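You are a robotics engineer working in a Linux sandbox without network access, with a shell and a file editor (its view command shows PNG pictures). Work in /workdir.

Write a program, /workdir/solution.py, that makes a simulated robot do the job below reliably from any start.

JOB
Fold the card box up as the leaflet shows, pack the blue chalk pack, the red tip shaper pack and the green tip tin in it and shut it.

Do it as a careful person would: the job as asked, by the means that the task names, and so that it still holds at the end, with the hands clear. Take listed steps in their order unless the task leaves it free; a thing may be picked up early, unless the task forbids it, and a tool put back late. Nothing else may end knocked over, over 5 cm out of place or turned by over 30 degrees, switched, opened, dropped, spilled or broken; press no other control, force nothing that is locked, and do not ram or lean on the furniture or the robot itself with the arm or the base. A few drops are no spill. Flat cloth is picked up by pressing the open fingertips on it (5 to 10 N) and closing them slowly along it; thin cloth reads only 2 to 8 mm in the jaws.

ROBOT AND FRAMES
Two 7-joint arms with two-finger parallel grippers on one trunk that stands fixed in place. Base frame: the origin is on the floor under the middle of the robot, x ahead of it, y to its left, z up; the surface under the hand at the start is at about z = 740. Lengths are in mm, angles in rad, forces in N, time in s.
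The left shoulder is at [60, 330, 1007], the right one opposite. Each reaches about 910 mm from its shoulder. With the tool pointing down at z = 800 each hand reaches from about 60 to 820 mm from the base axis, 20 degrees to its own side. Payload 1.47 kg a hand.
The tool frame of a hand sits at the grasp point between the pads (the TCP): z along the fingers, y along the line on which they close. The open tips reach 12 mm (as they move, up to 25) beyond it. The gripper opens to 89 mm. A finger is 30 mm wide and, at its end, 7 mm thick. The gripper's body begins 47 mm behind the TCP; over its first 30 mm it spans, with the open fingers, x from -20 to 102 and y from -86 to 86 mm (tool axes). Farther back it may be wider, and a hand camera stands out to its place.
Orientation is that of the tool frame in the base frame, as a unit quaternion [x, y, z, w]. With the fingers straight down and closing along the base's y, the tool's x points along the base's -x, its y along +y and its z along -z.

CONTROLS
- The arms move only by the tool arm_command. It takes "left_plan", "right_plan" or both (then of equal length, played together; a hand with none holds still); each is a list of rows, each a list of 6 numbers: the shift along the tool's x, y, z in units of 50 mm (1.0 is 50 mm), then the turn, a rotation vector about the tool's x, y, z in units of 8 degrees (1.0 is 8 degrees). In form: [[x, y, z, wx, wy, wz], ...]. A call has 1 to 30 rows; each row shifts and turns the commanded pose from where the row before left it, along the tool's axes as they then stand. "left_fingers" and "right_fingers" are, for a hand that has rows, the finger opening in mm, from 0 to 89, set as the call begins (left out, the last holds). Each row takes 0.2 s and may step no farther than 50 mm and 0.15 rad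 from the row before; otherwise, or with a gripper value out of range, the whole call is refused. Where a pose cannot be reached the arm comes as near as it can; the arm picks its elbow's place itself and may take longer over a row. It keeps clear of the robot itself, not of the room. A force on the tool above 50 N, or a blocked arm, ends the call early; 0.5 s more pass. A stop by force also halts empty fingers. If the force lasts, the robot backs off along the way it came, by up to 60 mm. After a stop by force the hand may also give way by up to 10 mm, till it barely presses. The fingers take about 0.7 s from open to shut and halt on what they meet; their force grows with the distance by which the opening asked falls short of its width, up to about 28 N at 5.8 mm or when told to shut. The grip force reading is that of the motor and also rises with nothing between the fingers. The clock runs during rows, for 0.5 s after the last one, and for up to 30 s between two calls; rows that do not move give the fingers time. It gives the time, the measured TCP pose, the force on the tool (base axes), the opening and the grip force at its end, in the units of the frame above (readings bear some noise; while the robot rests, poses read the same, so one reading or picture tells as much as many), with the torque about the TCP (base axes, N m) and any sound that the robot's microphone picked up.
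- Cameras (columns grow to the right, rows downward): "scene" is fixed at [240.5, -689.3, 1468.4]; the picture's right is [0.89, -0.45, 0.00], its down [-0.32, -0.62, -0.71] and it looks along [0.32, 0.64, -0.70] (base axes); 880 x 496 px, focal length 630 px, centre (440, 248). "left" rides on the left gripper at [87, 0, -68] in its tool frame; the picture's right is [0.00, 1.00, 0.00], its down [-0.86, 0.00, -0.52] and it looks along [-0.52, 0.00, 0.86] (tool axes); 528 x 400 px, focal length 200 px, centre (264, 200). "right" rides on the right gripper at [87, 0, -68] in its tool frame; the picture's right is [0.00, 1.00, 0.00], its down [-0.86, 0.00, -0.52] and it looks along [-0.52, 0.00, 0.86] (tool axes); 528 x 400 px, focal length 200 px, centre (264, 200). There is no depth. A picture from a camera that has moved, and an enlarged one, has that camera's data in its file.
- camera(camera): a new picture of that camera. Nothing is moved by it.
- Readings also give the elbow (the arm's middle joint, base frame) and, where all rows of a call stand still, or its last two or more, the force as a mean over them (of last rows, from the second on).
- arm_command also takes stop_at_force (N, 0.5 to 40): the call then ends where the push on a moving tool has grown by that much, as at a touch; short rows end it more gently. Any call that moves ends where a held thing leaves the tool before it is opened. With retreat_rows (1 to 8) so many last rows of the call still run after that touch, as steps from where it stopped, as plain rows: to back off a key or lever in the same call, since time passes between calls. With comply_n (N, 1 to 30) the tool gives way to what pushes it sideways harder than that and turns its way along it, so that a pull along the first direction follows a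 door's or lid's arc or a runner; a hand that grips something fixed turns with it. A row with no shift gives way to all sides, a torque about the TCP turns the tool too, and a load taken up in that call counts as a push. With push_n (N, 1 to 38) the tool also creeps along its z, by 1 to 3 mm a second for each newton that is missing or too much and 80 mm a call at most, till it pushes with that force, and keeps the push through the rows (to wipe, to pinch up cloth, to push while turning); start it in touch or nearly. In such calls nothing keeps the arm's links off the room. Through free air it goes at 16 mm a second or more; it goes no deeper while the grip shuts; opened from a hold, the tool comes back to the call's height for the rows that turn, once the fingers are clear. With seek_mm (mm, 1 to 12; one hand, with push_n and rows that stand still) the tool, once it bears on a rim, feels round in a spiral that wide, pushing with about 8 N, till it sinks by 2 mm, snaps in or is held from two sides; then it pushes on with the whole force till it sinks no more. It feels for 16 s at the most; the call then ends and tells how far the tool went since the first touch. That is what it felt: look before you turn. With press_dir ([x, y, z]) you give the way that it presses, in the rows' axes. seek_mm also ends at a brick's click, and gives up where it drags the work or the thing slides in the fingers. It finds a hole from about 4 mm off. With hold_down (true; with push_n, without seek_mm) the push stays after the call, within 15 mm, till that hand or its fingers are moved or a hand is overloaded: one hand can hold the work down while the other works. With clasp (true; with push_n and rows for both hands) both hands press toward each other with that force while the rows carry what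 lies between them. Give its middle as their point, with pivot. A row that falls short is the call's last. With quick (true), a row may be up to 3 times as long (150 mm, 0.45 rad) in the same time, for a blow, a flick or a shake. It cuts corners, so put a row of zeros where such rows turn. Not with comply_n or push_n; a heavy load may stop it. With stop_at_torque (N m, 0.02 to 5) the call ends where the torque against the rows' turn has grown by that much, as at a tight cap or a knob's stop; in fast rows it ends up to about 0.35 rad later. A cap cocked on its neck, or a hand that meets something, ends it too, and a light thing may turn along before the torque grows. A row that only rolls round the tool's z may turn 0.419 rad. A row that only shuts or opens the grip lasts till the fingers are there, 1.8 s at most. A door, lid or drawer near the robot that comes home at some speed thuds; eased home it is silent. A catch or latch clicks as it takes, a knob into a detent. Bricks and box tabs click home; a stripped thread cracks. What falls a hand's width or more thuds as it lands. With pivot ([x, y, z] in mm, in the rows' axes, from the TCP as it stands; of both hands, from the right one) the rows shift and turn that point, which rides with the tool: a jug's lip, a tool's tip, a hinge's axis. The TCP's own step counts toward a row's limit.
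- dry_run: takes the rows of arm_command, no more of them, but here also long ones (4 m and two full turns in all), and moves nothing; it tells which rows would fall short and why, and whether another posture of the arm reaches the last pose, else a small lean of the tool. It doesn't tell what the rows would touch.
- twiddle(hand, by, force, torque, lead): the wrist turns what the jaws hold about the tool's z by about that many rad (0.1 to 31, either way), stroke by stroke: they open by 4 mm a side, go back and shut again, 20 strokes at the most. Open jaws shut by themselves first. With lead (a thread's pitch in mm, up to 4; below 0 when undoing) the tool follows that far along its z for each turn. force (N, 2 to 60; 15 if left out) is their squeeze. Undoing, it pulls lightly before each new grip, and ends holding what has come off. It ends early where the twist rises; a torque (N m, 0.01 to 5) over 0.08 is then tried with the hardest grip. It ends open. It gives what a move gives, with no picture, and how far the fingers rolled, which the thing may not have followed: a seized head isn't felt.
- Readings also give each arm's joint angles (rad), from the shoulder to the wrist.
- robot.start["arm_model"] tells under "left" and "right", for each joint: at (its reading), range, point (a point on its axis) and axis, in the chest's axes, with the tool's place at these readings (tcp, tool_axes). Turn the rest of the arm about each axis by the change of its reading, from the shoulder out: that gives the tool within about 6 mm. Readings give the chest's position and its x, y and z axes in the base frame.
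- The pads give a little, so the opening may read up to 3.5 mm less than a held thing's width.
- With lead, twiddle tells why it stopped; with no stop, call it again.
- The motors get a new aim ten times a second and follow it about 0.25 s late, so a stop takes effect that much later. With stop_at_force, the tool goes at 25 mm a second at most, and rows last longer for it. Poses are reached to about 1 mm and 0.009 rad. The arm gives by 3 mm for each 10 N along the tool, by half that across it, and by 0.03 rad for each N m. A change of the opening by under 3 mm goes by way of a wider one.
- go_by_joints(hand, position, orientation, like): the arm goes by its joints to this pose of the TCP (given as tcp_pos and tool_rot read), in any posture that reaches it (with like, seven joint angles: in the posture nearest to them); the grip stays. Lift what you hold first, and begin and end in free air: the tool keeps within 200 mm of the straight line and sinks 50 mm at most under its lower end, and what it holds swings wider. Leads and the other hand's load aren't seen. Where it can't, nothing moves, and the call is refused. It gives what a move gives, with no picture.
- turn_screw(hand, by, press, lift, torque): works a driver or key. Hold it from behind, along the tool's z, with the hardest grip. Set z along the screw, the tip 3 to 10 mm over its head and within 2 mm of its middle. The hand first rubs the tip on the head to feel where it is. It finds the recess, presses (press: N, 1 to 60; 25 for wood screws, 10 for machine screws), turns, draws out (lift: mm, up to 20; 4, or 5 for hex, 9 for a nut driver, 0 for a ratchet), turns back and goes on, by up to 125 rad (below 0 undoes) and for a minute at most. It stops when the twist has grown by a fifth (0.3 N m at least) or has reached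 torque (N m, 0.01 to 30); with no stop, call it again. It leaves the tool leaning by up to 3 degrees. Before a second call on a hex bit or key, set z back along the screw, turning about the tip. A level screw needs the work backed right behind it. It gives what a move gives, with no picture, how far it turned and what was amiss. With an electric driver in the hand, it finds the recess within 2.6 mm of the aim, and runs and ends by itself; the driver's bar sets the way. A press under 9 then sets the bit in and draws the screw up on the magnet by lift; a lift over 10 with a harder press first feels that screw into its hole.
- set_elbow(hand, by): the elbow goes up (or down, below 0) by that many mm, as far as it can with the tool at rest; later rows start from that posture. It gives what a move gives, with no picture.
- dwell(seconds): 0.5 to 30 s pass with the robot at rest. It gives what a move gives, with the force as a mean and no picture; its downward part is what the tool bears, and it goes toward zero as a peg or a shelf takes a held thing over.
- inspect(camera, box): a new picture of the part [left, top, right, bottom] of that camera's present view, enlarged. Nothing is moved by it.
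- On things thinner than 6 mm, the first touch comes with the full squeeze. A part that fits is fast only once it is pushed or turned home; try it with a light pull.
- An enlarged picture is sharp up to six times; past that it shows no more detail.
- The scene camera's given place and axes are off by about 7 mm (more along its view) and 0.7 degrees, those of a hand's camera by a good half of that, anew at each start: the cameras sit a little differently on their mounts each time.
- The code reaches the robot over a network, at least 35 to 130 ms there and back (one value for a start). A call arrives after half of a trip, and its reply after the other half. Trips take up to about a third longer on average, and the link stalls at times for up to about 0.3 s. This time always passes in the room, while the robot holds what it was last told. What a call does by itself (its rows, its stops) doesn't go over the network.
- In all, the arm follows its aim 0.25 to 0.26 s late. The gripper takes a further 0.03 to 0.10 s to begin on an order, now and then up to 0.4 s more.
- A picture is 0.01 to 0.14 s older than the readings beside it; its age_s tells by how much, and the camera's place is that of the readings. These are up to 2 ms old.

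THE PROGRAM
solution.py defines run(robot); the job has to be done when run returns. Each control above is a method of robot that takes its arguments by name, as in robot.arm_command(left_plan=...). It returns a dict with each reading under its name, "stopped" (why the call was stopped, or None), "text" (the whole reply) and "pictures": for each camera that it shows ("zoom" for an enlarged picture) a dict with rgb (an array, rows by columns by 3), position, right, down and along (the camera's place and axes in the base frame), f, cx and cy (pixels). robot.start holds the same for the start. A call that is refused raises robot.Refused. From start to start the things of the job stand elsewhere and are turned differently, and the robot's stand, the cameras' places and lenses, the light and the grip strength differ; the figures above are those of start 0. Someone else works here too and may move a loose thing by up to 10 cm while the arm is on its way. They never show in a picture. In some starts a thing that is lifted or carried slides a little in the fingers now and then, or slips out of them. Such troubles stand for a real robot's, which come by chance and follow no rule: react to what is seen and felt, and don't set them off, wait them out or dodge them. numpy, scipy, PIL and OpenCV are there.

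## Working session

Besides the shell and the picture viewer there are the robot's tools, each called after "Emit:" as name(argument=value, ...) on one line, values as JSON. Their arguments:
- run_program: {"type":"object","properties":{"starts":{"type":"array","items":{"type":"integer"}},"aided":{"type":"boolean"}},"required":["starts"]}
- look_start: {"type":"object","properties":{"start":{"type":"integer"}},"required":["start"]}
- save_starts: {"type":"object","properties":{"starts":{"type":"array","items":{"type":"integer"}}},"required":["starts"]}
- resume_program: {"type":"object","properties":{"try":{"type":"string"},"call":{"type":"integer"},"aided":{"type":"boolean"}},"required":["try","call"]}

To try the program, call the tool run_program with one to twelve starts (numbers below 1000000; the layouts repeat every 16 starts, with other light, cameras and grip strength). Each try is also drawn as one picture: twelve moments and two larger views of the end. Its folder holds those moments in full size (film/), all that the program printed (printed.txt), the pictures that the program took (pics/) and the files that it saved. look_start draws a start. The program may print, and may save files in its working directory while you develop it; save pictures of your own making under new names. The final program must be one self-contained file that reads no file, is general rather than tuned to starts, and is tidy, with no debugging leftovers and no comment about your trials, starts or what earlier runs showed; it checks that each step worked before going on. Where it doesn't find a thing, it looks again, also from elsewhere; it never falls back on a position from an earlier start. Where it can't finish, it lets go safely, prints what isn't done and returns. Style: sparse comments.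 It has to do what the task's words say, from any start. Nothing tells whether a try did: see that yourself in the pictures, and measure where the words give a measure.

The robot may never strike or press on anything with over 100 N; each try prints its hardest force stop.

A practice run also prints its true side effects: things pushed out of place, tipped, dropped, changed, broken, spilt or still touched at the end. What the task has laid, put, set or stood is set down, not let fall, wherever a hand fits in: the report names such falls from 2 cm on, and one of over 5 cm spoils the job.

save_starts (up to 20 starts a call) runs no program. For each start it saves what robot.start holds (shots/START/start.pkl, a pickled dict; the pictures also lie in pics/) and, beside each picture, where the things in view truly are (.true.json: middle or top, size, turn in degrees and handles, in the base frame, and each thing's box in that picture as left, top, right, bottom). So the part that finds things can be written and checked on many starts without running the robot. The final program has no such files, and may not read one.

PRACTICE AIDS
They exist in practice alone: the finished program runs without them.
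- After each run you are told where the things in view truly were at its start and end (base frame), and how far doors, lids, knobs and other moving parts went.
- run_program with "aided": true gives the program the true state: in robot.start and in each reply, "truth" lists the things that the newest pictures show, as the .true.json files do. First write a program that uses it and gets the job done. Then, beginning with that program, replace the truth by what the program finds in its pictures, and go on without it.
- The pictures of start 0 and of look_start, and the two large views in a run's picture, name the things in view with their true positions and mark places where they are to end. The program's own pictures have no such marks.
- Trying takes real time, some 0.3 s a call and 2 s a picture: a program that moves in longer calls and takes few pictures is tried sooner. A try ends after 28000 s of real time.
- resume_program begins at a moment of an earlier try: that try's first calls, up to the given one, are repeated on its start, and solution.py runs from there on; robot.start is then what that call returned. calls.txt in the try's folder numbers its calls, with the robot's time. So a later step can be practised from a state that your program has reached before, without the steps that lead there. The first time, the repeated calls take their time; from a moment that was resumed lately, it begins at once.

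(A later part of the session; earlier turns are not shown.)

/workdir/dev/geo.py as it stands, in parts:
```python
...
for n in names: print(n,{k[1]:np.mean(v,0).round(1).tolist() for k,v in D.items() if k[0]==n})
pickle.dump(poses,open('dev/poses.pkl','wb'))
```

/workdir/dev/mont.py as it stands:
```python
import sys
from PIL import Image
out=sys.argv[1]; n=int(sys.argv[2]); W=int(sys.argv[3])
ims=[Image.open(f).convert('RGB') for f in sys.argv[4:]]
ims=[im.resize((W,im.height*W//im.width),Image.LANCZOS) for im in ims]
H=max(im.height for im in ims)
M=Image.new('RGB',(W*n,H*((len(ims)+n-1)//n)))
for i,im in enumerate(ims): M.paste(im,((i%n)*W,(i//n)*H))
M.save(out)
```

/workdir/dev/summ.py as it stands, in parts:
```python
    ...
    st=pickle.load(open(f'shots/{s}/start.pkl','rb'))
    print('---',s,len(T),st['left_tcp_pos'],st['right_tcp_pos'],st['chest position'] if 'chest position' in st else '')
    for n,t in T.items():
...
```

View /workdir/view/m.png

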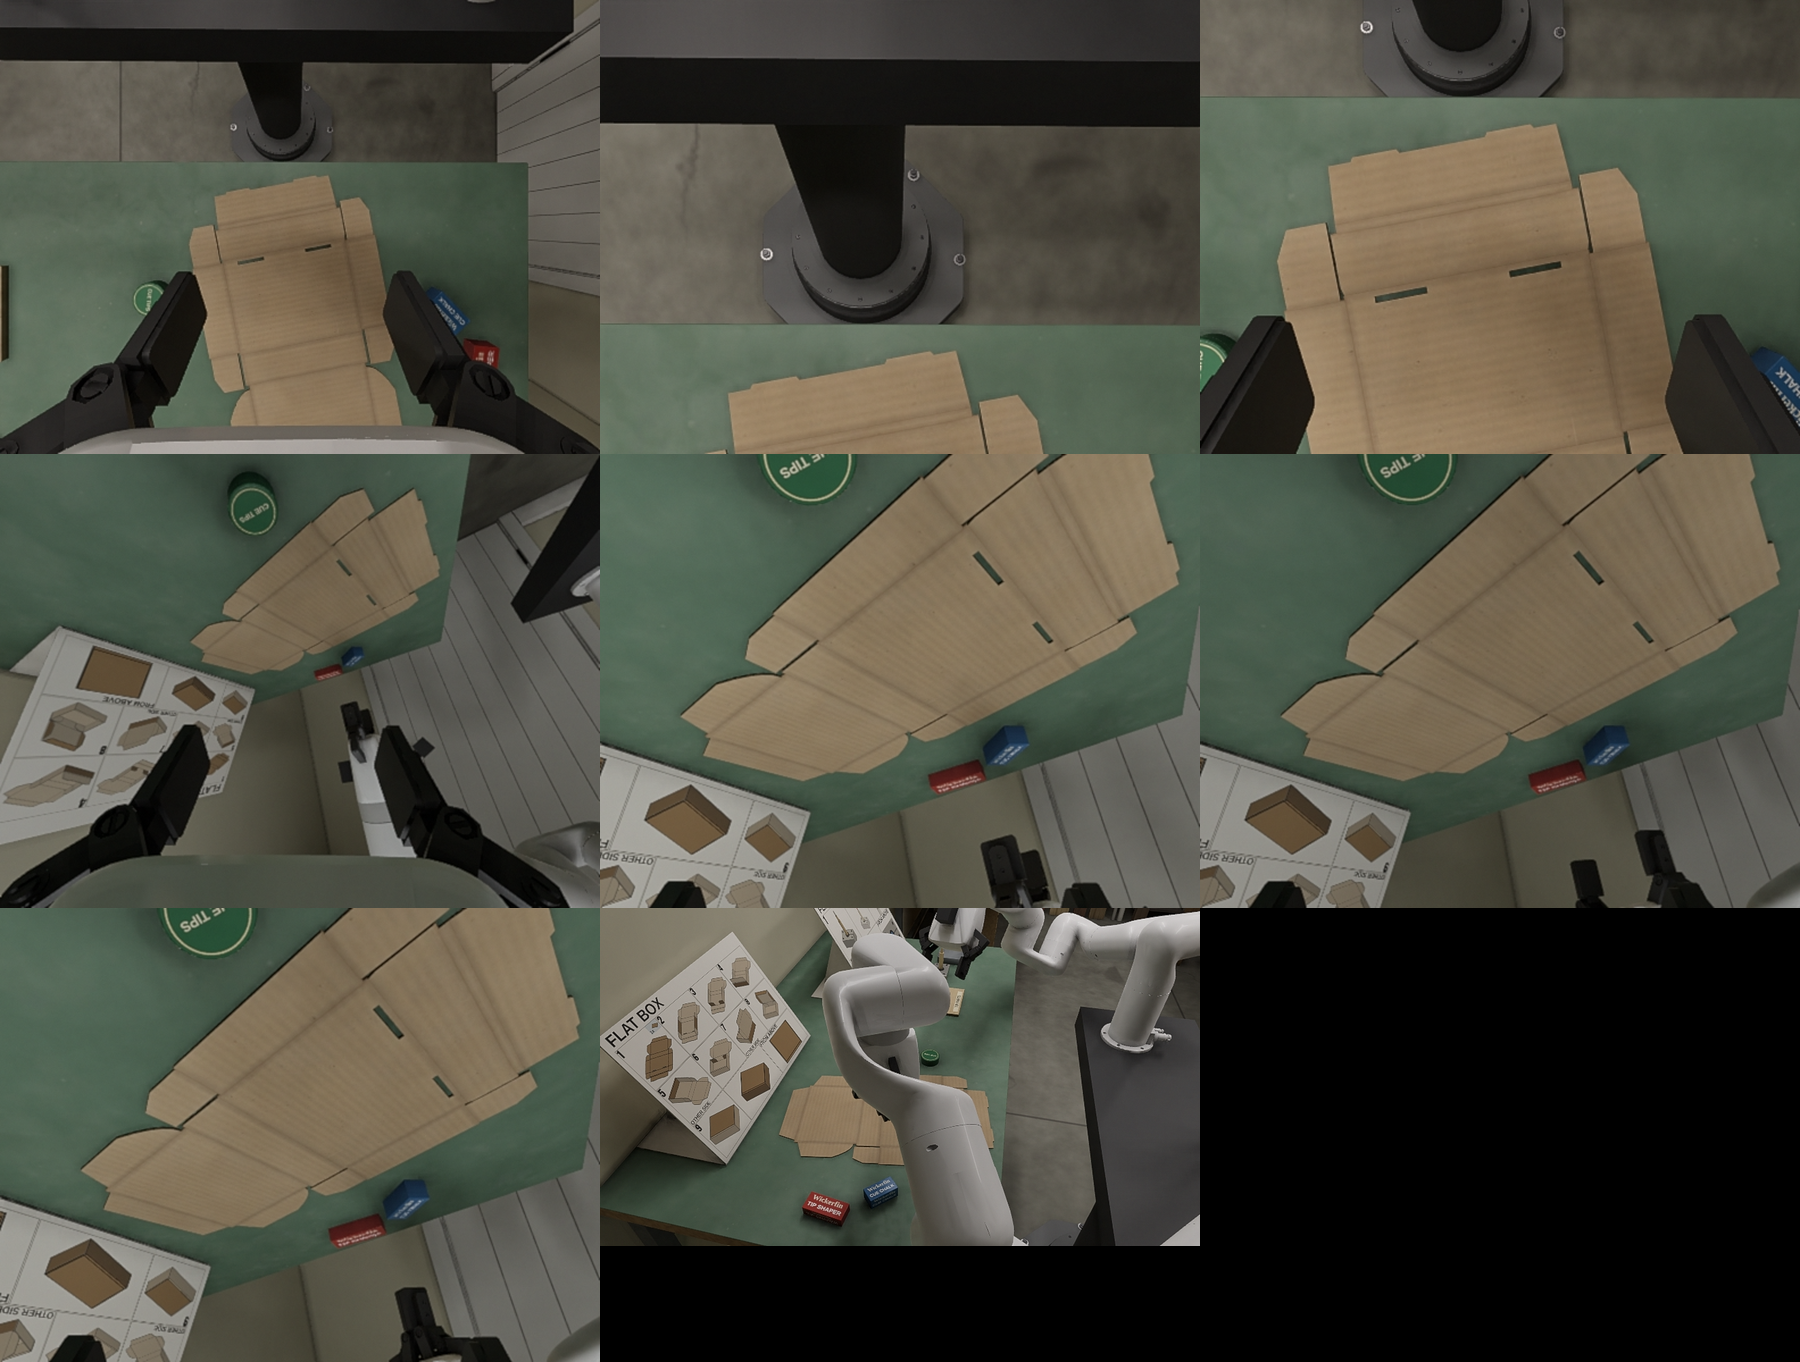

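```bash
cd /workdir; cat > dev/rect.py <<'E'
import pickle,numpy as np,cv2
poses=pickle.load(open('dev/poses.pkl','rb'))
def rect(p,pose,z=743,S=3,U=(-150,150),V=(-180,285)):
    u,v=np.meshgrid(np.arange(U[0],U[1],1/S),np.arange(V[1],V[0],-1/S))
    c,s=np.cos(pose[2]),np.sin(pose[2])
    P=np.stack([pose[0]+c*u-s*v,pose[1]+s*u+c*v,np.full_like(u,z)],-1)-np.array(p['position'])
    d=P@np.array(p['along'])
    x=p['cx']+p['f']*(P@np.array(p['right']))/d-0.5;y=p['cy']+p['f']*(P@np.array(p['down']))/d-0.5
    im=cv2.remap(p['rgb'],x.astype('f4'),y.astype('f4'),cv2.INTER_CUBIC)
    im=np.clip(im*1.4,0,255).astype('u1')
    for a in range(-140,150,20):
        X=int((a-U[0])*S); im[:,X]=im[:,X]*0.8; cv2.putText(im,str(a),(X-10,10),0,0.35,(255,255,0),1)
    for a in range(-180,290,20):
        Y=int((V[1]-a)*S)
        if 0<=Y<im.shape[0]: im[Y]=im[Y]*0.8; cv2.putText(im,str(a),(0,Y),0,0.35,(255,255,0),1)
    return im
if __name__=='__main__':
    L=lambda f:pickle.load(open(f,'rb'))
    ims=[rect(L(f),poses[13]) for f in('runs/003_start13/topz1_zoom.pkl','runs/003_start13/g1z_zoom.pkl')]
    cv2.imwrite('view/m.png',np.hstack(ims)[...,::-1])
E
python3 dev/rect.py
```

```text
(no output)
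```

View /workdir/view/m.png

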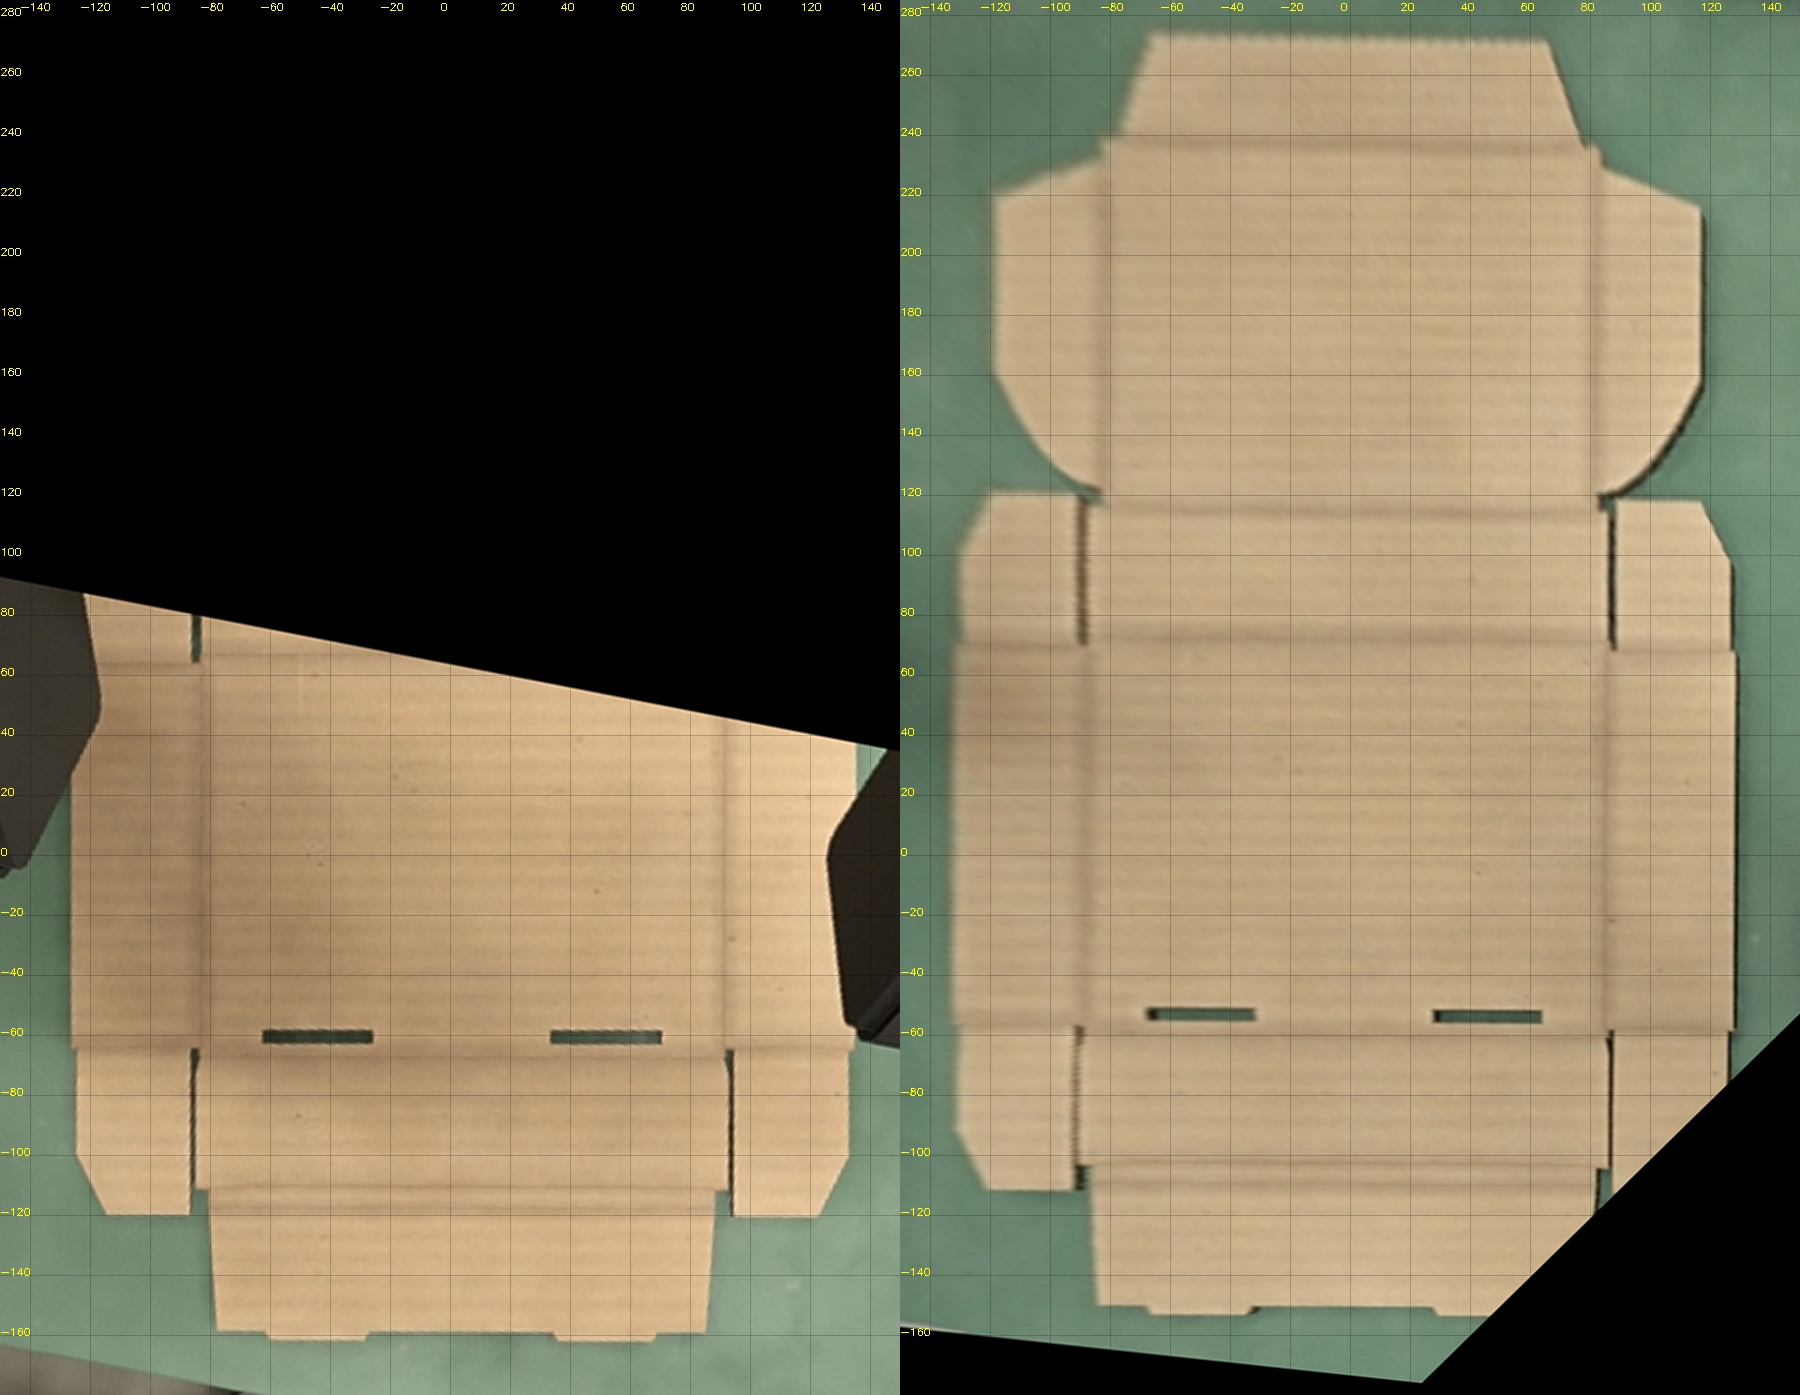

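```bash
cd /workdir; cat > dev/lib.py <<'E'
import numpy as np, pickle, cv2
from PIL import Image
from scipy.spatial.transform import Rotation as Rot, Slerp
np.set_printoptions(precision=1,suppress=True,linewidth=200)
A=lambda *x:np.array(x,float)
SHORT={'left side':'LS','right side':'RS','left front ear':'LFE','right front ear':'RFE','left back ear':'LBE','right back ear':'RBE','front wall':'FW','wall top':'WT','inner wall':'IW','back wall':'BW','lid':'LID','left lid wing':'LW','right lid wing':'RW','lid flap':'FL'}
def ori(z,x):
    z=np.array(z,float);z/=np.linalg.norm(z);x=np.array(x,float);x-=z*(x@z);x/=np.linalg.norm(x)
    return Rot.from_matrix(np.stack([x,np.cross(z,x),z],1))
class Dev:
    def __init__(s,robot):
        s.rb=robot;s.r=robot.start;s.n=0
        if 'left_tcp_pos' not in s.r: s.r=robot.dwell(seconds=0.5)
        s.cmd={h:s.meas(h) for h in('left','right')}
        s.T={};s.take(robot.start)
    def take(s,r):
        for t in r.get('truth') or []: s.T[t['name']]=t
        s.fresh={t['name'] for t in r.get('truth') or []}
    def setbox(s,pose=None):
        if pose is None:
            b=s.T['card box'];pose=(b['centre'][0],b['centre'][1],np.radians(b['yaw']))
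        s.c=A(pose[0],pose[1],740);s.Rb=Rot.from_euler('z',pose[2])
    def meas(s,h): return np.array(s.r[h+'_tcp_pos']),Rot.from_quat(s.r[h+'_tool_rot'])
    def tob(s,p): return s.Rb.inv().apply(np.array(p)-s.c)
    def rows(s,start,way,n):
        p0,R0=start;out=[]
        for (p1,R1),k in zip(way,n):
            rv=(R0.inv()*R1).as_rotvec()
            for i in range(k):
                Ri=R0*Rot.from_rotvec(rv*i/k)
                out.append([float(x) for x in list(Ri.inv().apply((p1-p0)/k)/50)+list(rv/k/np.radians(8))])
            p0,R0=p1,R1
        return out
    def go(s,left=None,right=None,lf=None,rf=None,step=40,rstep=0.13,tag='',quiet=False,**kw):
        ways={}
        for h,w in(('left',left),('right',right)):
            if w is None: continue
            if isinstance(w,tuple): w=[w]
            ways[h]=[(s.c+s.Rb.apply(np.array(p,float)),s.Rb*R) for p,R in w]
        m=max(len(w) for w in ways.values());n=[1]*m
        for h,w in ways.items():
            w+= [w[-1]]*(m-len(w))
            p0,R0=s.cmd[h]
            for i,(p,R) in enumerate(w):
                n[i]=max(n[i],int(np.ceil(max(np.linalg.norm(p-p0)/step,(R0.inv()*R).magnitude()/rstep))));p0,R0=p,R
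        rows={h:s.rows(s.cmd[h],w,n) for h,w in ways.items()}
        for i in range(0,sum(n),30):
            a={h+'_plan':r[i:i+30] for h,r in rows.items()}
            if lf is not None:a['left_fingers']=lf
            if rf is not None:a['right_fingers']=rf
            s.r=s.rb.arm_command(**a,**kw);s.take(s.r)
            if s.r['stopped']:break
        for h,w in ways.items():
            s.cmd[h]=s.meas(h) if (s.r['stopped'] or 'push_n' in kw or 'comply_n' in kw or s.REBASE) else w[-1]
        if not quiet: s.log(tag,list(ways),{h:w[-1] for h,w in ways.items()})
        return s.r
    REBASE=False
    def joints(s,h,p,R,**kw):
        s.r=s.rb.go_by_joints(hand=h,position=[float(x) for x in s.c+s.Rb.apply(np.array(p,float))],orientation=[float(x) for x in (s.Rb*R).as_quat()],**kw);s.take(s.r)
        s.cmd[h]=s.meas(h);s.log('joints',[h]);print('   q',s.r[h+'_joint angles'])
    def ang(s):
        o=' '.join(f"{v}={s.T['card box '+k]['now']:.0f}" for k,v in SHORT.items() if 'card box '+k in s.fresh and abs(s.T['card box '+k]['now'])>0.6)
        if 'card box' in s.fresh:
            b=s.T['card box'];o+=f" box{s.tob(b['centre']).round(0)} {b['yaw']} t{b['tilt']}"
        return o
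    def log(s,tag,hands=('left','right'),aim=None):
        o=f"{s.r['time_s']:.0f}s {tag}:"
        for h in hands:
            p,R=s.meas(h)
            o+=f" {h[0].upper()}{s.tob(p)} F{s.Rb.inv().apply(s.r[h+'_ft_force'])} w{s.r[h+'_grip_width']}"
            if aim:
                e=np.linalg.norm(p-aim[h][0]);ea=np.degrees((R.inv()*aim[h][1]).magnitude())
                if e>3 or ea>1.5:o+=f' ERR{e:.0f}/{ea:.0f}'
        if s.r['stopped']:o+=' STOP '+str(s.r['stopped'])[:70]
        for l in s.r['text'].split('\n'):
            if 'sound' in l or 'heard' in l or 'click' in l: o+=' ['+l+']'
        print(o,'|',s.ang())
    def pic(s,cam,name=None,box=None):
        r=s.rb.camera(camera=cam) if box is None else s.rb.inspect(camera=cam,box=box)
        s.take(r);s.n+=1
        p=list(r['pictures'].values())[0]
        name=name or cam
        Image.fromarray(p['rgb']).save(f'v{s.n:02d}_{name}.png');pickle.dump(p,open(f'v{s.n:02d}_{name}.pkl','wb'))
        print('   pic',s.n,name,s.ang())
        return p
E
cat > dev/mk.sh <<'E'
#!/bin/bash
cat /workdir/dev/lib.py "$@" > /workdir/solution.py
E
chmod +x dev/mk.sh
cat > dev/e1.py <<'E'
def run(robot):
    d=Dev(robot);d.setbox((537.3,63.6,np.radians(-79.2)))
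    D=ori([0,0,-1],[0,-1,0])
    DL=ori([0.5,0,-1],[0,-1,0])
    d.go(left=((-30,0,120),DL),right=((145,0,120),D),lf=0,rf=0,tag='above')
    d.go(left=((-30,0,40),DL),right=((145,0,40),D),tag='low')
    d.go(right=((145,0,10),D),stop_at_force=3,step=3,tag='touch')
    print(d.r['text'])
    p=d.tob(d.meas('right')[0])
    for i in range(2): d.go(right=(p,D),tag='zero')
    d.go(right=(p-[0,0,2],D),tag='down2')
    for i in range(3): d.go(right=(p-[0,0,2],D),tag='zero')
    d.go(right=(p+[0,0,1],D),tag='up')
    d.go(left=((-30,0,10),DL),stop_at_force=3,step=3,tag='touch')
    pl=d.tob(d.meas('left')[0])
    d.go(left=(pl-[0,0,3],DL),tag='press')
    d.pic('scene');d.pic('right')
    z=p[2]+1
    d.go(right=((130,0,z),D),stop_at_force=2,step=1,tag='edge')
    e=d.tob(d.meas('right')[0])
    off=e[0]-129.7
    for a in (0,5,10,20,30,45,60,75,90):
        r=42.2;t=np.radians(a)
        d.go(right=((86.5+r*np.cos(t)+off,0,z+r*np.sin(t)*(1 if a<45 else 0.7)),D),step=3,tag=f'arc{a}')
        d.log('',['left'])
    d.pic('right')
    d.go(right=((140,0,60),D),step=10,tag='off')
    d.r=robot.dwell(seconds=3);d.take(d.r);d.log('dwell')
    d.pic('right');d.pic('scene')
E
dev/mk.sh dev/e1.py
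```

```text
(no output)
```

Emit:
run_program(starts=[13], aided=true)

```text
start 13: the program ran to its end; ended at 36 s after 29 calls; force stops 0; side effects: care box is still touched; picture: runs/004_start13/film.png
truly, at the start (base frame, mm): card box middle [537.0, 64.0, 741.0], turned -79.0 degrees; blue chalk pack middle [553.0, 269.0, 752.0], turned -137.0 degrees; card box inside top [539.0, 64.0, 743.0], turned -79.0 degrees; red tip shaper pack middle [636.0, 319.0, 750.0], turned 173.0 degrees; green tip tin middle [536.0, -125.0, 749.0], turned -7.0 degrees; card box right front ear middle [469.0, -59.0, 741.0], turned to -0.0 degrees (shut 90.0, open 0.0); card box right side middle [557.0, -42.0, 741.0], turned to 0.0 degrees (shut 90.0, open 0.0); card box wall top middle [426.0, 43.0, 741.0], turned to -0.0 degrees (shut 90.0, open 0.0); card box front wall middle [451.0, 47.0, 741.0], turned to -0.0 degrees (shut 90.0, open 0.0); card box inner wall middle [402.0, 38.0, 741.0], turned to 0.0 degrees (shut 90.0, open 0.0); card box left front ear middle [429.0, 153.0, 741.0], turned to -0.0 degrees (shut 90.0, open 0.0); card box left side middle [517.0, 170.0, 741.0], turned to 0.0 degrees (shut 90.0, open 0.0); card box right back ear middle [644.0, -26.0, 741.0], turned to 0.0 degrees (shut 90.0, open 0.0); card box back wall middle [624.0, 80.0, 741.0], turned to -0.0 degrees (shut 90.0, open 0.0); card box left back ear middle [604.0, 186.0, 741.0], turned to 0.0 degrees (shut 90.0, open 0.0); card box right lid wing middle [727.0, 0.0, 741.0], turned to 0.0 degrees (shut 90.0, open 0.0)
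truly, at the end (base frame, mm): card box middle [538.0, 64.0, 741.0], turned -79.0 degrees; blue chalk pack middle [553.0, 269.0, 752.0], turned -137.0 degrees; card box inside top [539.0, 64.0, 743.0], turned -79.0 degrees; red tip shaper pack middle [636.0, 319.0, 750.0], turned 173.0 degrees; green tip tin middle [536.0, -125.0, 749.0], turned -7.0 degrees; card box right side middle [558.0, -43.0, 741.0], turned to 0.0 degrees (shut 90.0, open 0.0); card box left side middle [518.0, 170.0, 742.0], turned to 0.0 degrees (shut 90.0, open 0.0); card box front wall middle [451.0, 47.0, 741.0], turned to 0.0 degrees (shut 90.0, open 0.0); card box back wall middle [624.0, 80.0, 741.0], turned to 0.0 degrees (shut 90.0, open 0.0); card box right front ear middle [469.0, -59.0, 742.0], turned to 0.0 degrees (shut 90.0, open 0.0); card box right back ear middle [644.0, -26.0, 742.0], turned to 0.0 degrees (shut 90.0, open 0.0); card box wall top middle [426.0, 43.0, 741.0], turned to -0.0 degrees (shut 90.0, open 0.0); card box left front ear middle [429.0, 153.0, 742.0], turned to -0.0 degrees (shut 90.0, open 0.0); card box left back ear middle [604.0, 186.0, 742.0], turned to 0.0 degrees (shut 90.0, open 0.0); card box inner wall middle [402.0, 38.0, 741.0], turned to -0.0 degrees (shut 90.0, open 0.0); card box lid middle [706.0, 95.0, 741.0], turned to -0.0 degrees (shut 90.0, open 0.0)
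truly, parts that move: card box right front ear turns from 90 (shut) to 0 (open) degrees: -0 at the start, -0 to -0 on the way, 0 at the end; card box right side turns from 90 (shut) to 0 (open) degrees: 0 at the start, 0 to 0 on the way, 0 at the end; card box wall top turns from 90 (shut) to 0 (open) degrees: -0 at the start, -0 to -0 on the way, -0 at the end; card box front wall turns from 90 (shut) to 0 (open) degrees: -0 at the start, -0 to -0 on the way, 0 at the end; card box inner wall turns from 90 (shut) to 0 (open) degrees: 0 at the start, 0 to 0 on the way, -0 at the end; card box left front ear turns from 90 (shut) to 0 (open) degrees: -0 at the start, -0 to -0 on the way, -0 at the end; card box left side turns from 90 (shut) to 0 (open) degrees: 0 at the start, 0 to 0 on the way, 0 at the end; card box right back ear turns from 90 (shut) to 0 (open) degrees: 0 at the start, 0 to 0 on the way, 0 at the end
.1 -1.7  4.2] w0.0 |  box[-0. -0.  1.] -79.0 t0
12s zero: R[145.9   0.5  24.4] F[-0.6 -1.2  4.3] w0.0 |  box[-0. -0.  1.] -79.0 t0
12s up: R[145.2   0.1  24.8] F[-0.7  0.   0.6] w0.0 |  box[-0. -0.  1.] -79.0 t0
14s touch: L[-25.8  -2.6  26.8] F[-0.5 -0.6  0.4] w0.3 ERR18/0 STOP stopped in row 6 (left hand): the force on the tool changed by as much |  box[-0.  1.  1.] -79.0 t0
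15s press: L[-25.9  -2.6  26.3] F[ 0.  -1.4  4.6] w0.3 |  box[-0.  1.  1.] -79.0 t0
   pic 1 scene  box[-0.  1.  1.] -79.0 t0
   pic 2 right  box[-0.  1.  1.] -79.0 t0
20s edge: R[134.8   1.5  26.6] F[-0.7  1.2  2.6] w0.0 ERR5/0 STOP stopped in row 14 (right hand): the force on the tool changed by as mu |  box[-0.  1.  1.] -79.0 t0
20s arc0: R[135.    0.8  25.3] F[0.8 1.2 2.3] w0.0 |  box[-0.  1.  1.] -79.0 t0
20s : L[-26.1  -2.5  26.7] F[-0.5  0.2  1.9] w0.3 |  box[-0.  1.  1.] -79.0 t0
21s arc5: R[134.1  -1.4  27. ] F[ 0.3 -1.4 -0.1] w0.0 |  box[-0.  1.  1.] -79.0 t0
21s : L[-26.1  -2.5  26.7] F[-0.5  0.6  0.4] w0.3 |  box[-0.  1.  1.] -79.0 t0
22s arc10: R[133.9  -1.5  32. ] F[-0.1 -0.4  0.3] w0.0 |  box[-0.  1.  1.] -79.0 t0
22s : L[-26.1  -2.5  26.7] F[-1.  -0.2  0.9] w0.3 |  box[-0.  1.  1.] -79.0 t0
23s arc20: R[132.   -1.9  39. ] F[0.1 0.1 0.8] w0.0 |  box[-0.  1.  1.] -79.0 t0
23s : L[-26.1  -2.5  26.7] F[-0.4 -0.1 -0.3] w0.3 |  box[-0.  1.  1.] -79.0 t0
25s arc30: R[128.2  -0.8  45.2] F[-0.3  0.2 -0.2] w0.0 |  box[-0.  1.  1.] -79.0 t0
25s : L[-26.1  -2.5  26.7] F[ 0.6 -0.3  0.8] w0.3 |  box[-0.  1.  1.] -79.0 t0
26s arc45: R[122.4  -1.1  45.9] F[-0.7  0.3 -0.4] w0.0 |  box[-0.  1.  1.] -79.0 t0
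26s : L[-26.1  -2.5  26.7] F[ 0.3 -0.1  0.7] w0.3 |  box[-0.  1.  1.] -79.0 t0
27s arc60: R[113.6  -0.7  50.5] F[0.2 0.2 0.4] w0.0 |  box[-0.  1.  1.] -79.0 t0
27s : L[-26.1  -2.5  26.7] F[-0.7 -0.3  1.1] w0.3 |  box[-0.  1.  1.] -79.0 t0
29s arc75: R[104.1  -0.3  52.8] F[ 0.   0.7 -0.7] w0.0 |  box[-0.  1.  1.] -79.0 t0
29s : L[-26.1  -2.5  26.7] F[-0.4  0.2  1.5] w0.3 |  box[-0.  1.  1.] -79.0 t0
30s arc90: R[92.6 -1.5 53.6] F[0.2 0.1 0.2] w0.0 |  box[-0.  1.  1.] -79.0 t0
30s : L[-26.   -2.6  26.7] F[-0.8 -0.6  1.1] w0.3 |  box[-0.  1.  1.] -79.0 t0
   pic 3 right  box[-0.  1.  1.] -79.0 t0
32s off: R[142.   -1.4  59.3] F[-0.1  0.1 -0.3] w0.0 |  box[-0.  1.  1.] -79.0 t0
36s dwell: L[-26.1  -2.7  26.7] F[-0.8  0.1  2. ] w0.3 R[141.7  -1.4  59.3] F[ 0.3 -0.8  0.6] w0.0 |  box[-0.  1.  1.] -79.0 t0
   pic 4 right  box[-0.  1.  1.] -79.0 t0
   pic 5 scene  box[-0.  1.  1.] -79.0 t0
```

```bash
cd /workdir; head -45 runs/004_start13/printed.txt | grep -v -e joint -e elbow -e chest; cd runs/004_start13;  python3 ../../dev/mont.py ../../view/m.png 2 700 v01*png v02*.png
```

```text
3s above: L[-30.4   0.4 118.1] F[-0.6 -0.7 -0.1] w0.3 R[145.1  -2.2 122.3] F[-0.7 -0.1  0.2] w0.0 ERR3/0 |  box[-0. -0.  1.] -79.0 t0
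4s low: L[-27.3  -2.2  37.7] F[-0.5 -0.3  1. ] w0.3 ERR4/0 R[146.7  -0.4  37.7] F[ 0.7  0.2 -0.1] w0.0 |  box[-0. -0.  1.] -79.0 t0
6s touch: R[144.2   0.3  24.3] F[-0.9 -0.8  1.1] w0.0 ERR14/0 STOP stopped in row 7 (right hand): the force on the tool changed by as muc |  box[-0. -0.  1.] -79.0 t0
time_s: 6.0
left_tcp_pos: [529.9, 89.5, 777.8]
left_tool_rot: [-0.092, 0.969, -0.229, 0.023]
left_ft_force: [-0.4, 1.0, -0.5]
left_wrist_torque: [0.01, 0.01, 0.0]
left_grip_width: 0.3
left_grasp_force: 20.6
right_tcp_pos: [564.6, -78.0, 764.3]
right_tool_rot: [-0.094, 0.996, -0.002, -0.001]
right_ft_force: [-0.9, 0.7, 1.1]
right_wrist_torque: [0.03, -0.03, 0.0]
right_grip_width: 0.0
right_grasp_force: 19.6
stopped in row 7 (right hand): the force on the tool changed by as much as was asked; the commanded pose now lies on the row's line, as far along as the tool got
8s zero: R[145.7   0.5  24.5] F[-1.4  0.3  1.4] w0.0 |  box[-0. -0.  1.] -79.0 t0
8s zero: R[145.9   0.5  24.5] F[-0.6 -0.6  3.1] w0.0 |  box[-0. -0.  1.] -79.0 t0
9s down2: R[145.9   0.5  24.4] F[ 0.3 -0.9  4.9] w0.0 |  box[-0. -0.  1.] -79.0 t0
10s zero: R[145.9   0.5  24.4] F[ 0.1 -1.1  4.6] w0.0 |  box[-0. -0.  1.] -79.0 t0
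11s zero: R[145.9   0.5  24.4] F[-0.1 -1.7  4.2] w0.0 |  box[-0. -0.  1.] -79.0 t0
12s zero: R[145.9   0.5  24.4] F[-0.6 -1.2  4.3] w0.0 |  box[-0. -0.  1.] -79.0 t0
12s up: R[145.2   0.1  24.8] F[-0.7  0.   0.6] w0.0 |  box[-0. -0.  1.] -79.0 t0
14s touch: L[-25.8  -2.6  26.8] F[-0.5 -0.6  0.4] w0.3 ERR18/0 STOP stopped in row 6 (left hand): the force on the tool changed by as much |  box[-0.  1.  1.] -79.0 t0
15s press: L[-25.9  -2.6  26.3] F[ 0.  -1.4  4.6] w0.3 |  box[-0.  1.  1.] -79.0 t0
   pic 1 scene  box[-0.  1.  1.] -79.0 t0
   pic 2 right  box[-0.  1.  1.] -79.0 t0
20s edge: R[134.8   1.5  26.6] F[-0.7  1.2  2.6] w0.0 ERR5/0 STOP stopped in row 14 (right hand): the force on the tool changed by as mu |  box[-0.  1.  1.] -79.0 t0
20s arc0: R[135.    0.8  25.3] F[0.8 1.2 2.3] w0.0 |  box[-0.  1.  1.] -79.0 t0
20s : L[-26.1  -2.5  26.7] F[-0.5  0.2  1.9] w0.3 |  box[-0.  1.  1.] -79.0 t0
21s arc5: R[134.1  -1.4  27. ] F[ 0.3 -1.4 -0.1] w0.0 |  box[-0.  1.  1.] -79.0 t0
21s : L[-26.1  -2.5  26.7] F[-0.5  0.6  0.4] w0.3 |  box[-0.  1.  1.] -79.0 t0
22s arc10: R[133.9  -1.5  32. ] F[-0.1 -0.4  0.3] w0.0 |  box[-0.  1.  1.] -79.0 t0
22s : L[-26.1  -2.5  26.7] F[-1.  -0.2  0.9] w0.3 |  box[-0.  1.  1.] -79.0 t0
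23s arc20: R[132.   -1.9  39. ] F[0.1 0.1 0.8] w0.0 |  box[-0.  1.  1.] -79.0 t0
23s : L[-26.1  -2.5  26.7] F[-0.4 -0.1 -0.3] w0.3 |  box[-0.  1.  1.] -79.0 t0
25s arc30: R[128.2  -0.8  45.2] F[-0.3  0.2 -0.2] w0.0 |  box[-0.  1.  1.] -79.0 t0
```

View /workdir/view/m.png

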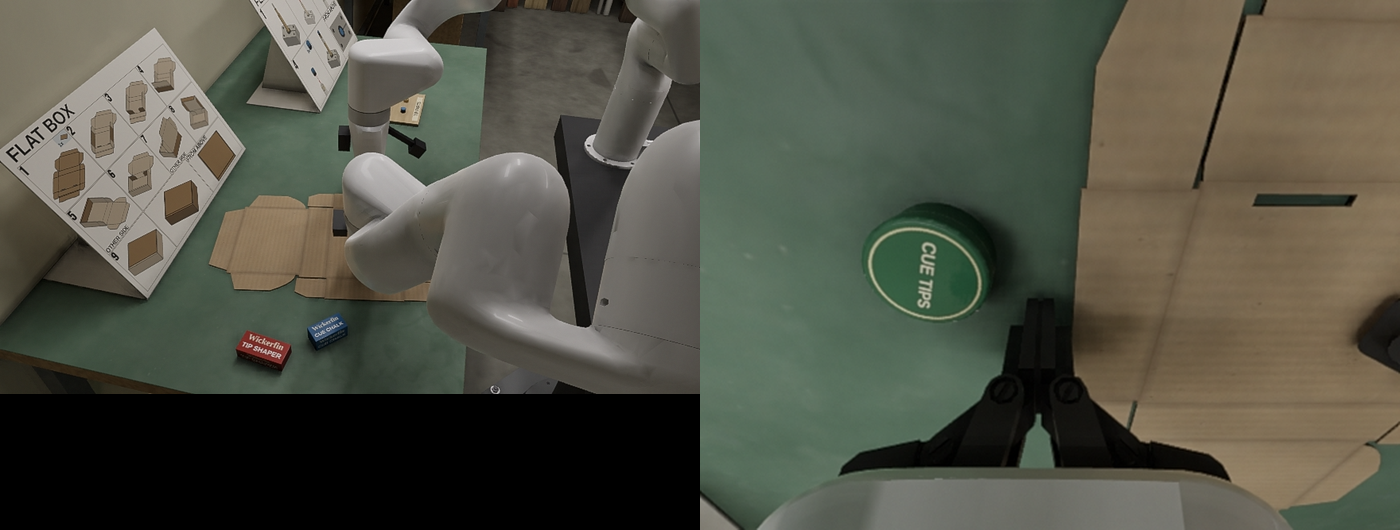

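```bash
cd /workdir; cat > dev/e2.py <<'E'
def zoomat(d,cam,P,half,name):
    p=d.pic(cam,name+'_full')
    q=P-np.array(p['position']);z=q@p['along']
    x=p['cx']+p['f']*(q@p['right'])/z;y=p['cy']+p['f']*(q@p['down'])/z
    d.pic(cam,name,box=[int(x-half*1.32),int(y-half),int(x+half*1.32),int(y+half)])
def run(robot):
    d=Dev(robot);d.setbox((537.3,63.6,np.radians(-90)))
    D=ori([0,0,-1],[0,-1,0])
    # precision
    d.go(right=((145,0,120),D),rf=89,tag='a')
    for i in range(3): d.go(right=((145,0,120),D),tag='same')
    for p in [(135,0,120),(134,0,120),(133,0,120),(132,0,120),(133,0,120),(134,0,120),(135,0,120),(135,0,121),(135,0,122),(135,0,123),(135,0,122),(135,0,121),(135,1,121),(135,2,121),(135,3,121),(135,2,121)]:
        d.go(right=(p,D),tag=str(p))
    # right camera looks along -u at the left fingers
    Rr=ori([-0.5,0,-0.86],[0.86,0,-0.5])
    Rr=ori([-0.86,0,-0.5],[0.5,0,-0.86])
    d.go(right=((200,0,220),D),tag='up')
    d.joints('right',(60,0,180),Rr)
    c=d.rb.camera(camera='right')['pictures']['right']
    print(d.tob(c['position']),d.Rb.inv().apply(c['along']))
    P=d.tob(np.array(c['position'])+np.array(c['along'])*190)
    P=A(-60,0,P[2]+0)
    for k,(R,f) in enumerate(((D,40),(ori([0,0,-1],[1,0,0]),40),(ori([0,0,-1],[1,0,0]),0))):
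        d.go(left=(P+[0,0,20],R),lf=f,tag='l')
        d.go(left=(P+[0,0,20],R),lf=f,tag='l')
        zoomat(d,'right',d.meas('left')[0]+[0,0,-5],45,f'f{k}')
    d.pic('left','own',box=[214,200,314,280])
E
dev/mk.sh dev/e2.py
```

```text
(no output)
```

Emit:
run_program(starts=[13])

```text
start 13: the program ran to its end; ended at 34 s after 36 calls; force stops 0; side effects: none; picture: runs/005_start13/film.png
truly, at the start (base frame, mm): card box middle [537.0, 64.0, 741.0], turned -79.0 degrees; blue chalk pack middle [553.0, 269.0, 752.0], turned -137.0 degrees; card box inside top [539.0, 64.0, 743.0], turned -79.0 degrees; red tip shaper pack middle [636.0, 319.0, 750.0], turned 173.0 degrees; green tip tin middle [536.0, -125.0, 749.0], turned -7.0 degrees; card box right front ear middle [469.0, -59.0, 741.0], turned to -0.0 degrees (shut 90.0, open 0.0); card box right side middle [557.0, -42.0, 741.0], turned to 0.0 degrees (shut 90.0, open 0.0); card box wall top middle [426.0, 43.0, 741.0], turned to -0.0 degrees (shut 90.0, open 0.0); card box front wall middle [451.0, 47.0, 741.0], turned to -0.0 degrees (shut 90.0, open 0.0); card box inner wall middle [402.0, 38.0, 741.0], turned to 0.0 degrees (shut 90.0, open 0.0); card box left front ear middle [429.0, 153.0, 741.0], turned to -0.0 degrees (shut 90.0, open 0.0); card box left side middle [517.0, 170.0, 741.0], turned to 0.0 degrees (shut 90.0, open 0.0); card box right back ear middle [644.0, -26.0, 741.0], turned to 0.0 degrees (shut 90.0, open 0.0); card box back wall middle [624.0, 80.0, 741.0], turned to -0.0 degrees (shut 90.0, open 0.0); card box left back ear middle [604.0, 186.0, 741.0], turned to 0.0 degrees (shut 90.0, open 0.0); card box right lid wing middle [727.0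, 0.0, 741.0], turned to 0.0 degrees (shut 90.0, open 0.0)
truly, at the end (base frame, mm): card box middle [537.0, 64.0, 741.0], turned -79.0 degrees; blue chalk pack middle [553.0, 269.0, 752.0], turned -137.0 degrees; card box inside top [539.0, 64.0, 743.0], turned -79.0 degrees; red tip shaper pack middle [636.0, 319.0, 750.0], turned 173.0 degrees; green tip tin middle [536.0, -125.0, 749.0], turned -7.0 degrees; card box left side middle [517.0, 170.0, 741.0], turned to 0.0 degrees (shut 90.0, open 0.0); card box left back ear middle [604.0, 186.0, 741.0], turned to 0.0 degrees (shut 90.0, open 0.0); card box right side middle [557.0, -42.0, 741.0], turned to 0.0 degrees (shut 90.0, open 0.0); card box back wall middle [624.0, 80.0, 741.0], turned to -0.0 degrees (shut 90.0, open 0.0); card box left front ear middle [429.0, 153.0, 741.0], turned to -0.0 degrees (shut 90.0, open 0.0); card box front wall middle [451.0, 47.0, 741.0], turned to -0.0 degrees (shut 90.0, open 0.0); card box right front ear middle [469.0, -59.0, 741.0], turned to -0.0 degrees (shut 90.0, open 0.0); card box right back ear middle [644.0, -26.0, 741.0], turned to 0.0 degrees (shut 90.0, open 0.0); card box wall top middle [426.0, 43.0, 741.0], turned to -0.0 degrees (shut 90.0, open 0.0); card box inner wall middle [402.0, 38.0, 741.0], turned to 0.0 degrees (shut 90.0, open 0.0); card box left lid wing middle [690.0, 192.0, 741.0], turned to 0.0 degrees (shut 90.0, open 0.0)
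truly, parts that move: card box right front ear turns from 90 (shut) to 0 (open) degrees: -0 at the start, -0 to -0 on the way, -0 at the end; card box right side turns from 90 (shut) to 0 (open) degrees: 0 at the start, 0 to 0 on the way, 0 at the end; card box wall top turns from 90 (shut) to 0 (open) degrees: -0 at the start, -0 to -0 on the way, -0 at the end; card box front wall turns from 90 (shut) to 0 (open) degrees: -0 at the start, -0 to -0 on the way, -0 at the end; card box inner wall turns from 90 (shut) to 0 (open) degrees: 0 at the start, 0 to 0 on the way, 0 at the end; card box left front ear turns from 90 (shut) to 0 (open) degrees: -0 at the start, -0 to -0 on the way, -0 at the end; card box left side turns from 90 (shut) to 0 (open) degrees: 0 at the start, 0 to 0 on the way, 0 at the end; card box right back ear turns from 90 (shut) to 0 (open) degrees: 0 at the start, 0 to 0 on the way, 0 at the end
2s a: R[144.8  -0.3 120.1] F[ 0.6 -0.7  1.2] w88.6 | 
2s same: R[144.8  -0.8 119.8] F[-1.1  0.5 -0.8] w88.6 | 
3s same: R[144.8  -0.8 119.9] F[-0.7  0.3  0.4] w88.6 | 
4s same: R[144.8  -0.8 119.9] F[-0.5 -0.2  0.6] w88.6 | 
5s (135, 0, 120): R[135.2  -1.1 120. ] F[ 0.   0.2 -0.5] w88.6 | 
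6s (134, 0, 120): R[134.5  -0.  119.9] F[-0.8  0.7  0.3] w88.6 | 
7s (133, 0, 120): R[133.8   0.9 120. ] F[-0.3  0.5 -0.9] w88.6 | 
8s (132, 0, 120): R[132.9   0.7 120. ] F[ 0.1 -0.   0.8] w88.6 | 
8s (133, 0, 120): R[132.7   1.1 120. ] F[-0.3  0.1 -0.2] w88.6 | 
9s (134, 0, 120): R[134.3   0.4 120.3] F[ 0.2  0.2 -0.3] w88.6 | 
10s (135, 0, 120): R[135.2   0.5 119.8] F[-0.2 -0.5  0.3] w88.6 | 
11s (135, 0, 121): R[134.3  -1.  122.2] F[-0.2  0.6  0.2] w88.6 | 
12s (135, 0, 122): R[134.3  -0.5 122.9] F[-0.2 -0.7 -0.4] w88.6 | 
12s (135, 0, 123): R[134.4  -0.3 123.8] F[-0.1  0.8 -0.4] w88.6 | 
13s (135, 0, 122): R[134.3  -0.2 122.7] F[-0.5 -0.7  0.3] w88.6 | 
14s (135, 0, 121): R[134.3  -0.1 121.6] F[-0.1 -0.1  0.1] w88.6 | 
15s (135, 1, 121): R[135.4   1.5 121.7] F[ 0.3 -0.8 -0.4] w88.6 | 
16s (135, 2, 121): R[134.9   2.3 121.4] F[-0.5 -1.  -0.9] w88.6 | 
16s (135, 3, 121): R[135.8   3.6 121.4] F[-0.3 -0.4 -0.4] w88.6 | 
17s (135, 2, 121): R[135.9   2.6 121.8] F[-0.3 -0.7  0.1] w88.6 | 
18s up: R[201.   -0.4 222.3] F[-0.3  0.6 -0.2] w88.6 | 
23s joints: R[ 60.2  -0.1 180.4] F[0.4 0.8 0. ] w88.6 | 
   q [0.34, 0.319, -0.012, 2.032, 1.381, 0.991, 0.941]
[161.6   0.4 139.1] [-1. -0.  0.]
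25s l: L[-57.5   2.2 163.5] F[ 0.9 -0.6 -0.3] w39.7 ERR3/0 | 
26s l: L[-57.7   1.9 163.2] F[ 0.2 -0.4  0.2] w39.7 ERR3/0 | 
   pic 1 f0_full 
   pic 2 f0 
30s l: L[-60.6   0.2 162.8] F[ 0.1 -0.2 -0.1] w39.7 | 
31s l: L[-60.6   0.3 162.7] F[-1.  -0.2 -1. ] w39.7 | 
   pic 3 f1_full 
   pic 4 f1 
32s l: L[-60.6   0.3 162.8] F[ 0.5 -0.1 -0.3] w0.0 | 
33s l: L[-60.6   0.3 162.8] F[ 0.4 -0.7  0.8] w0.0 | 
   pic 5 f2_full 
   pic 6 f2 
   pic 7 own
```

```bash
cd /workdir/runs/005_start13;  python3 ../../dev/mont.py ../../view/m.png 3 560 v01*png v02*.png v03*png v04*png v06*png v07*png
```

```text
(no output)
```

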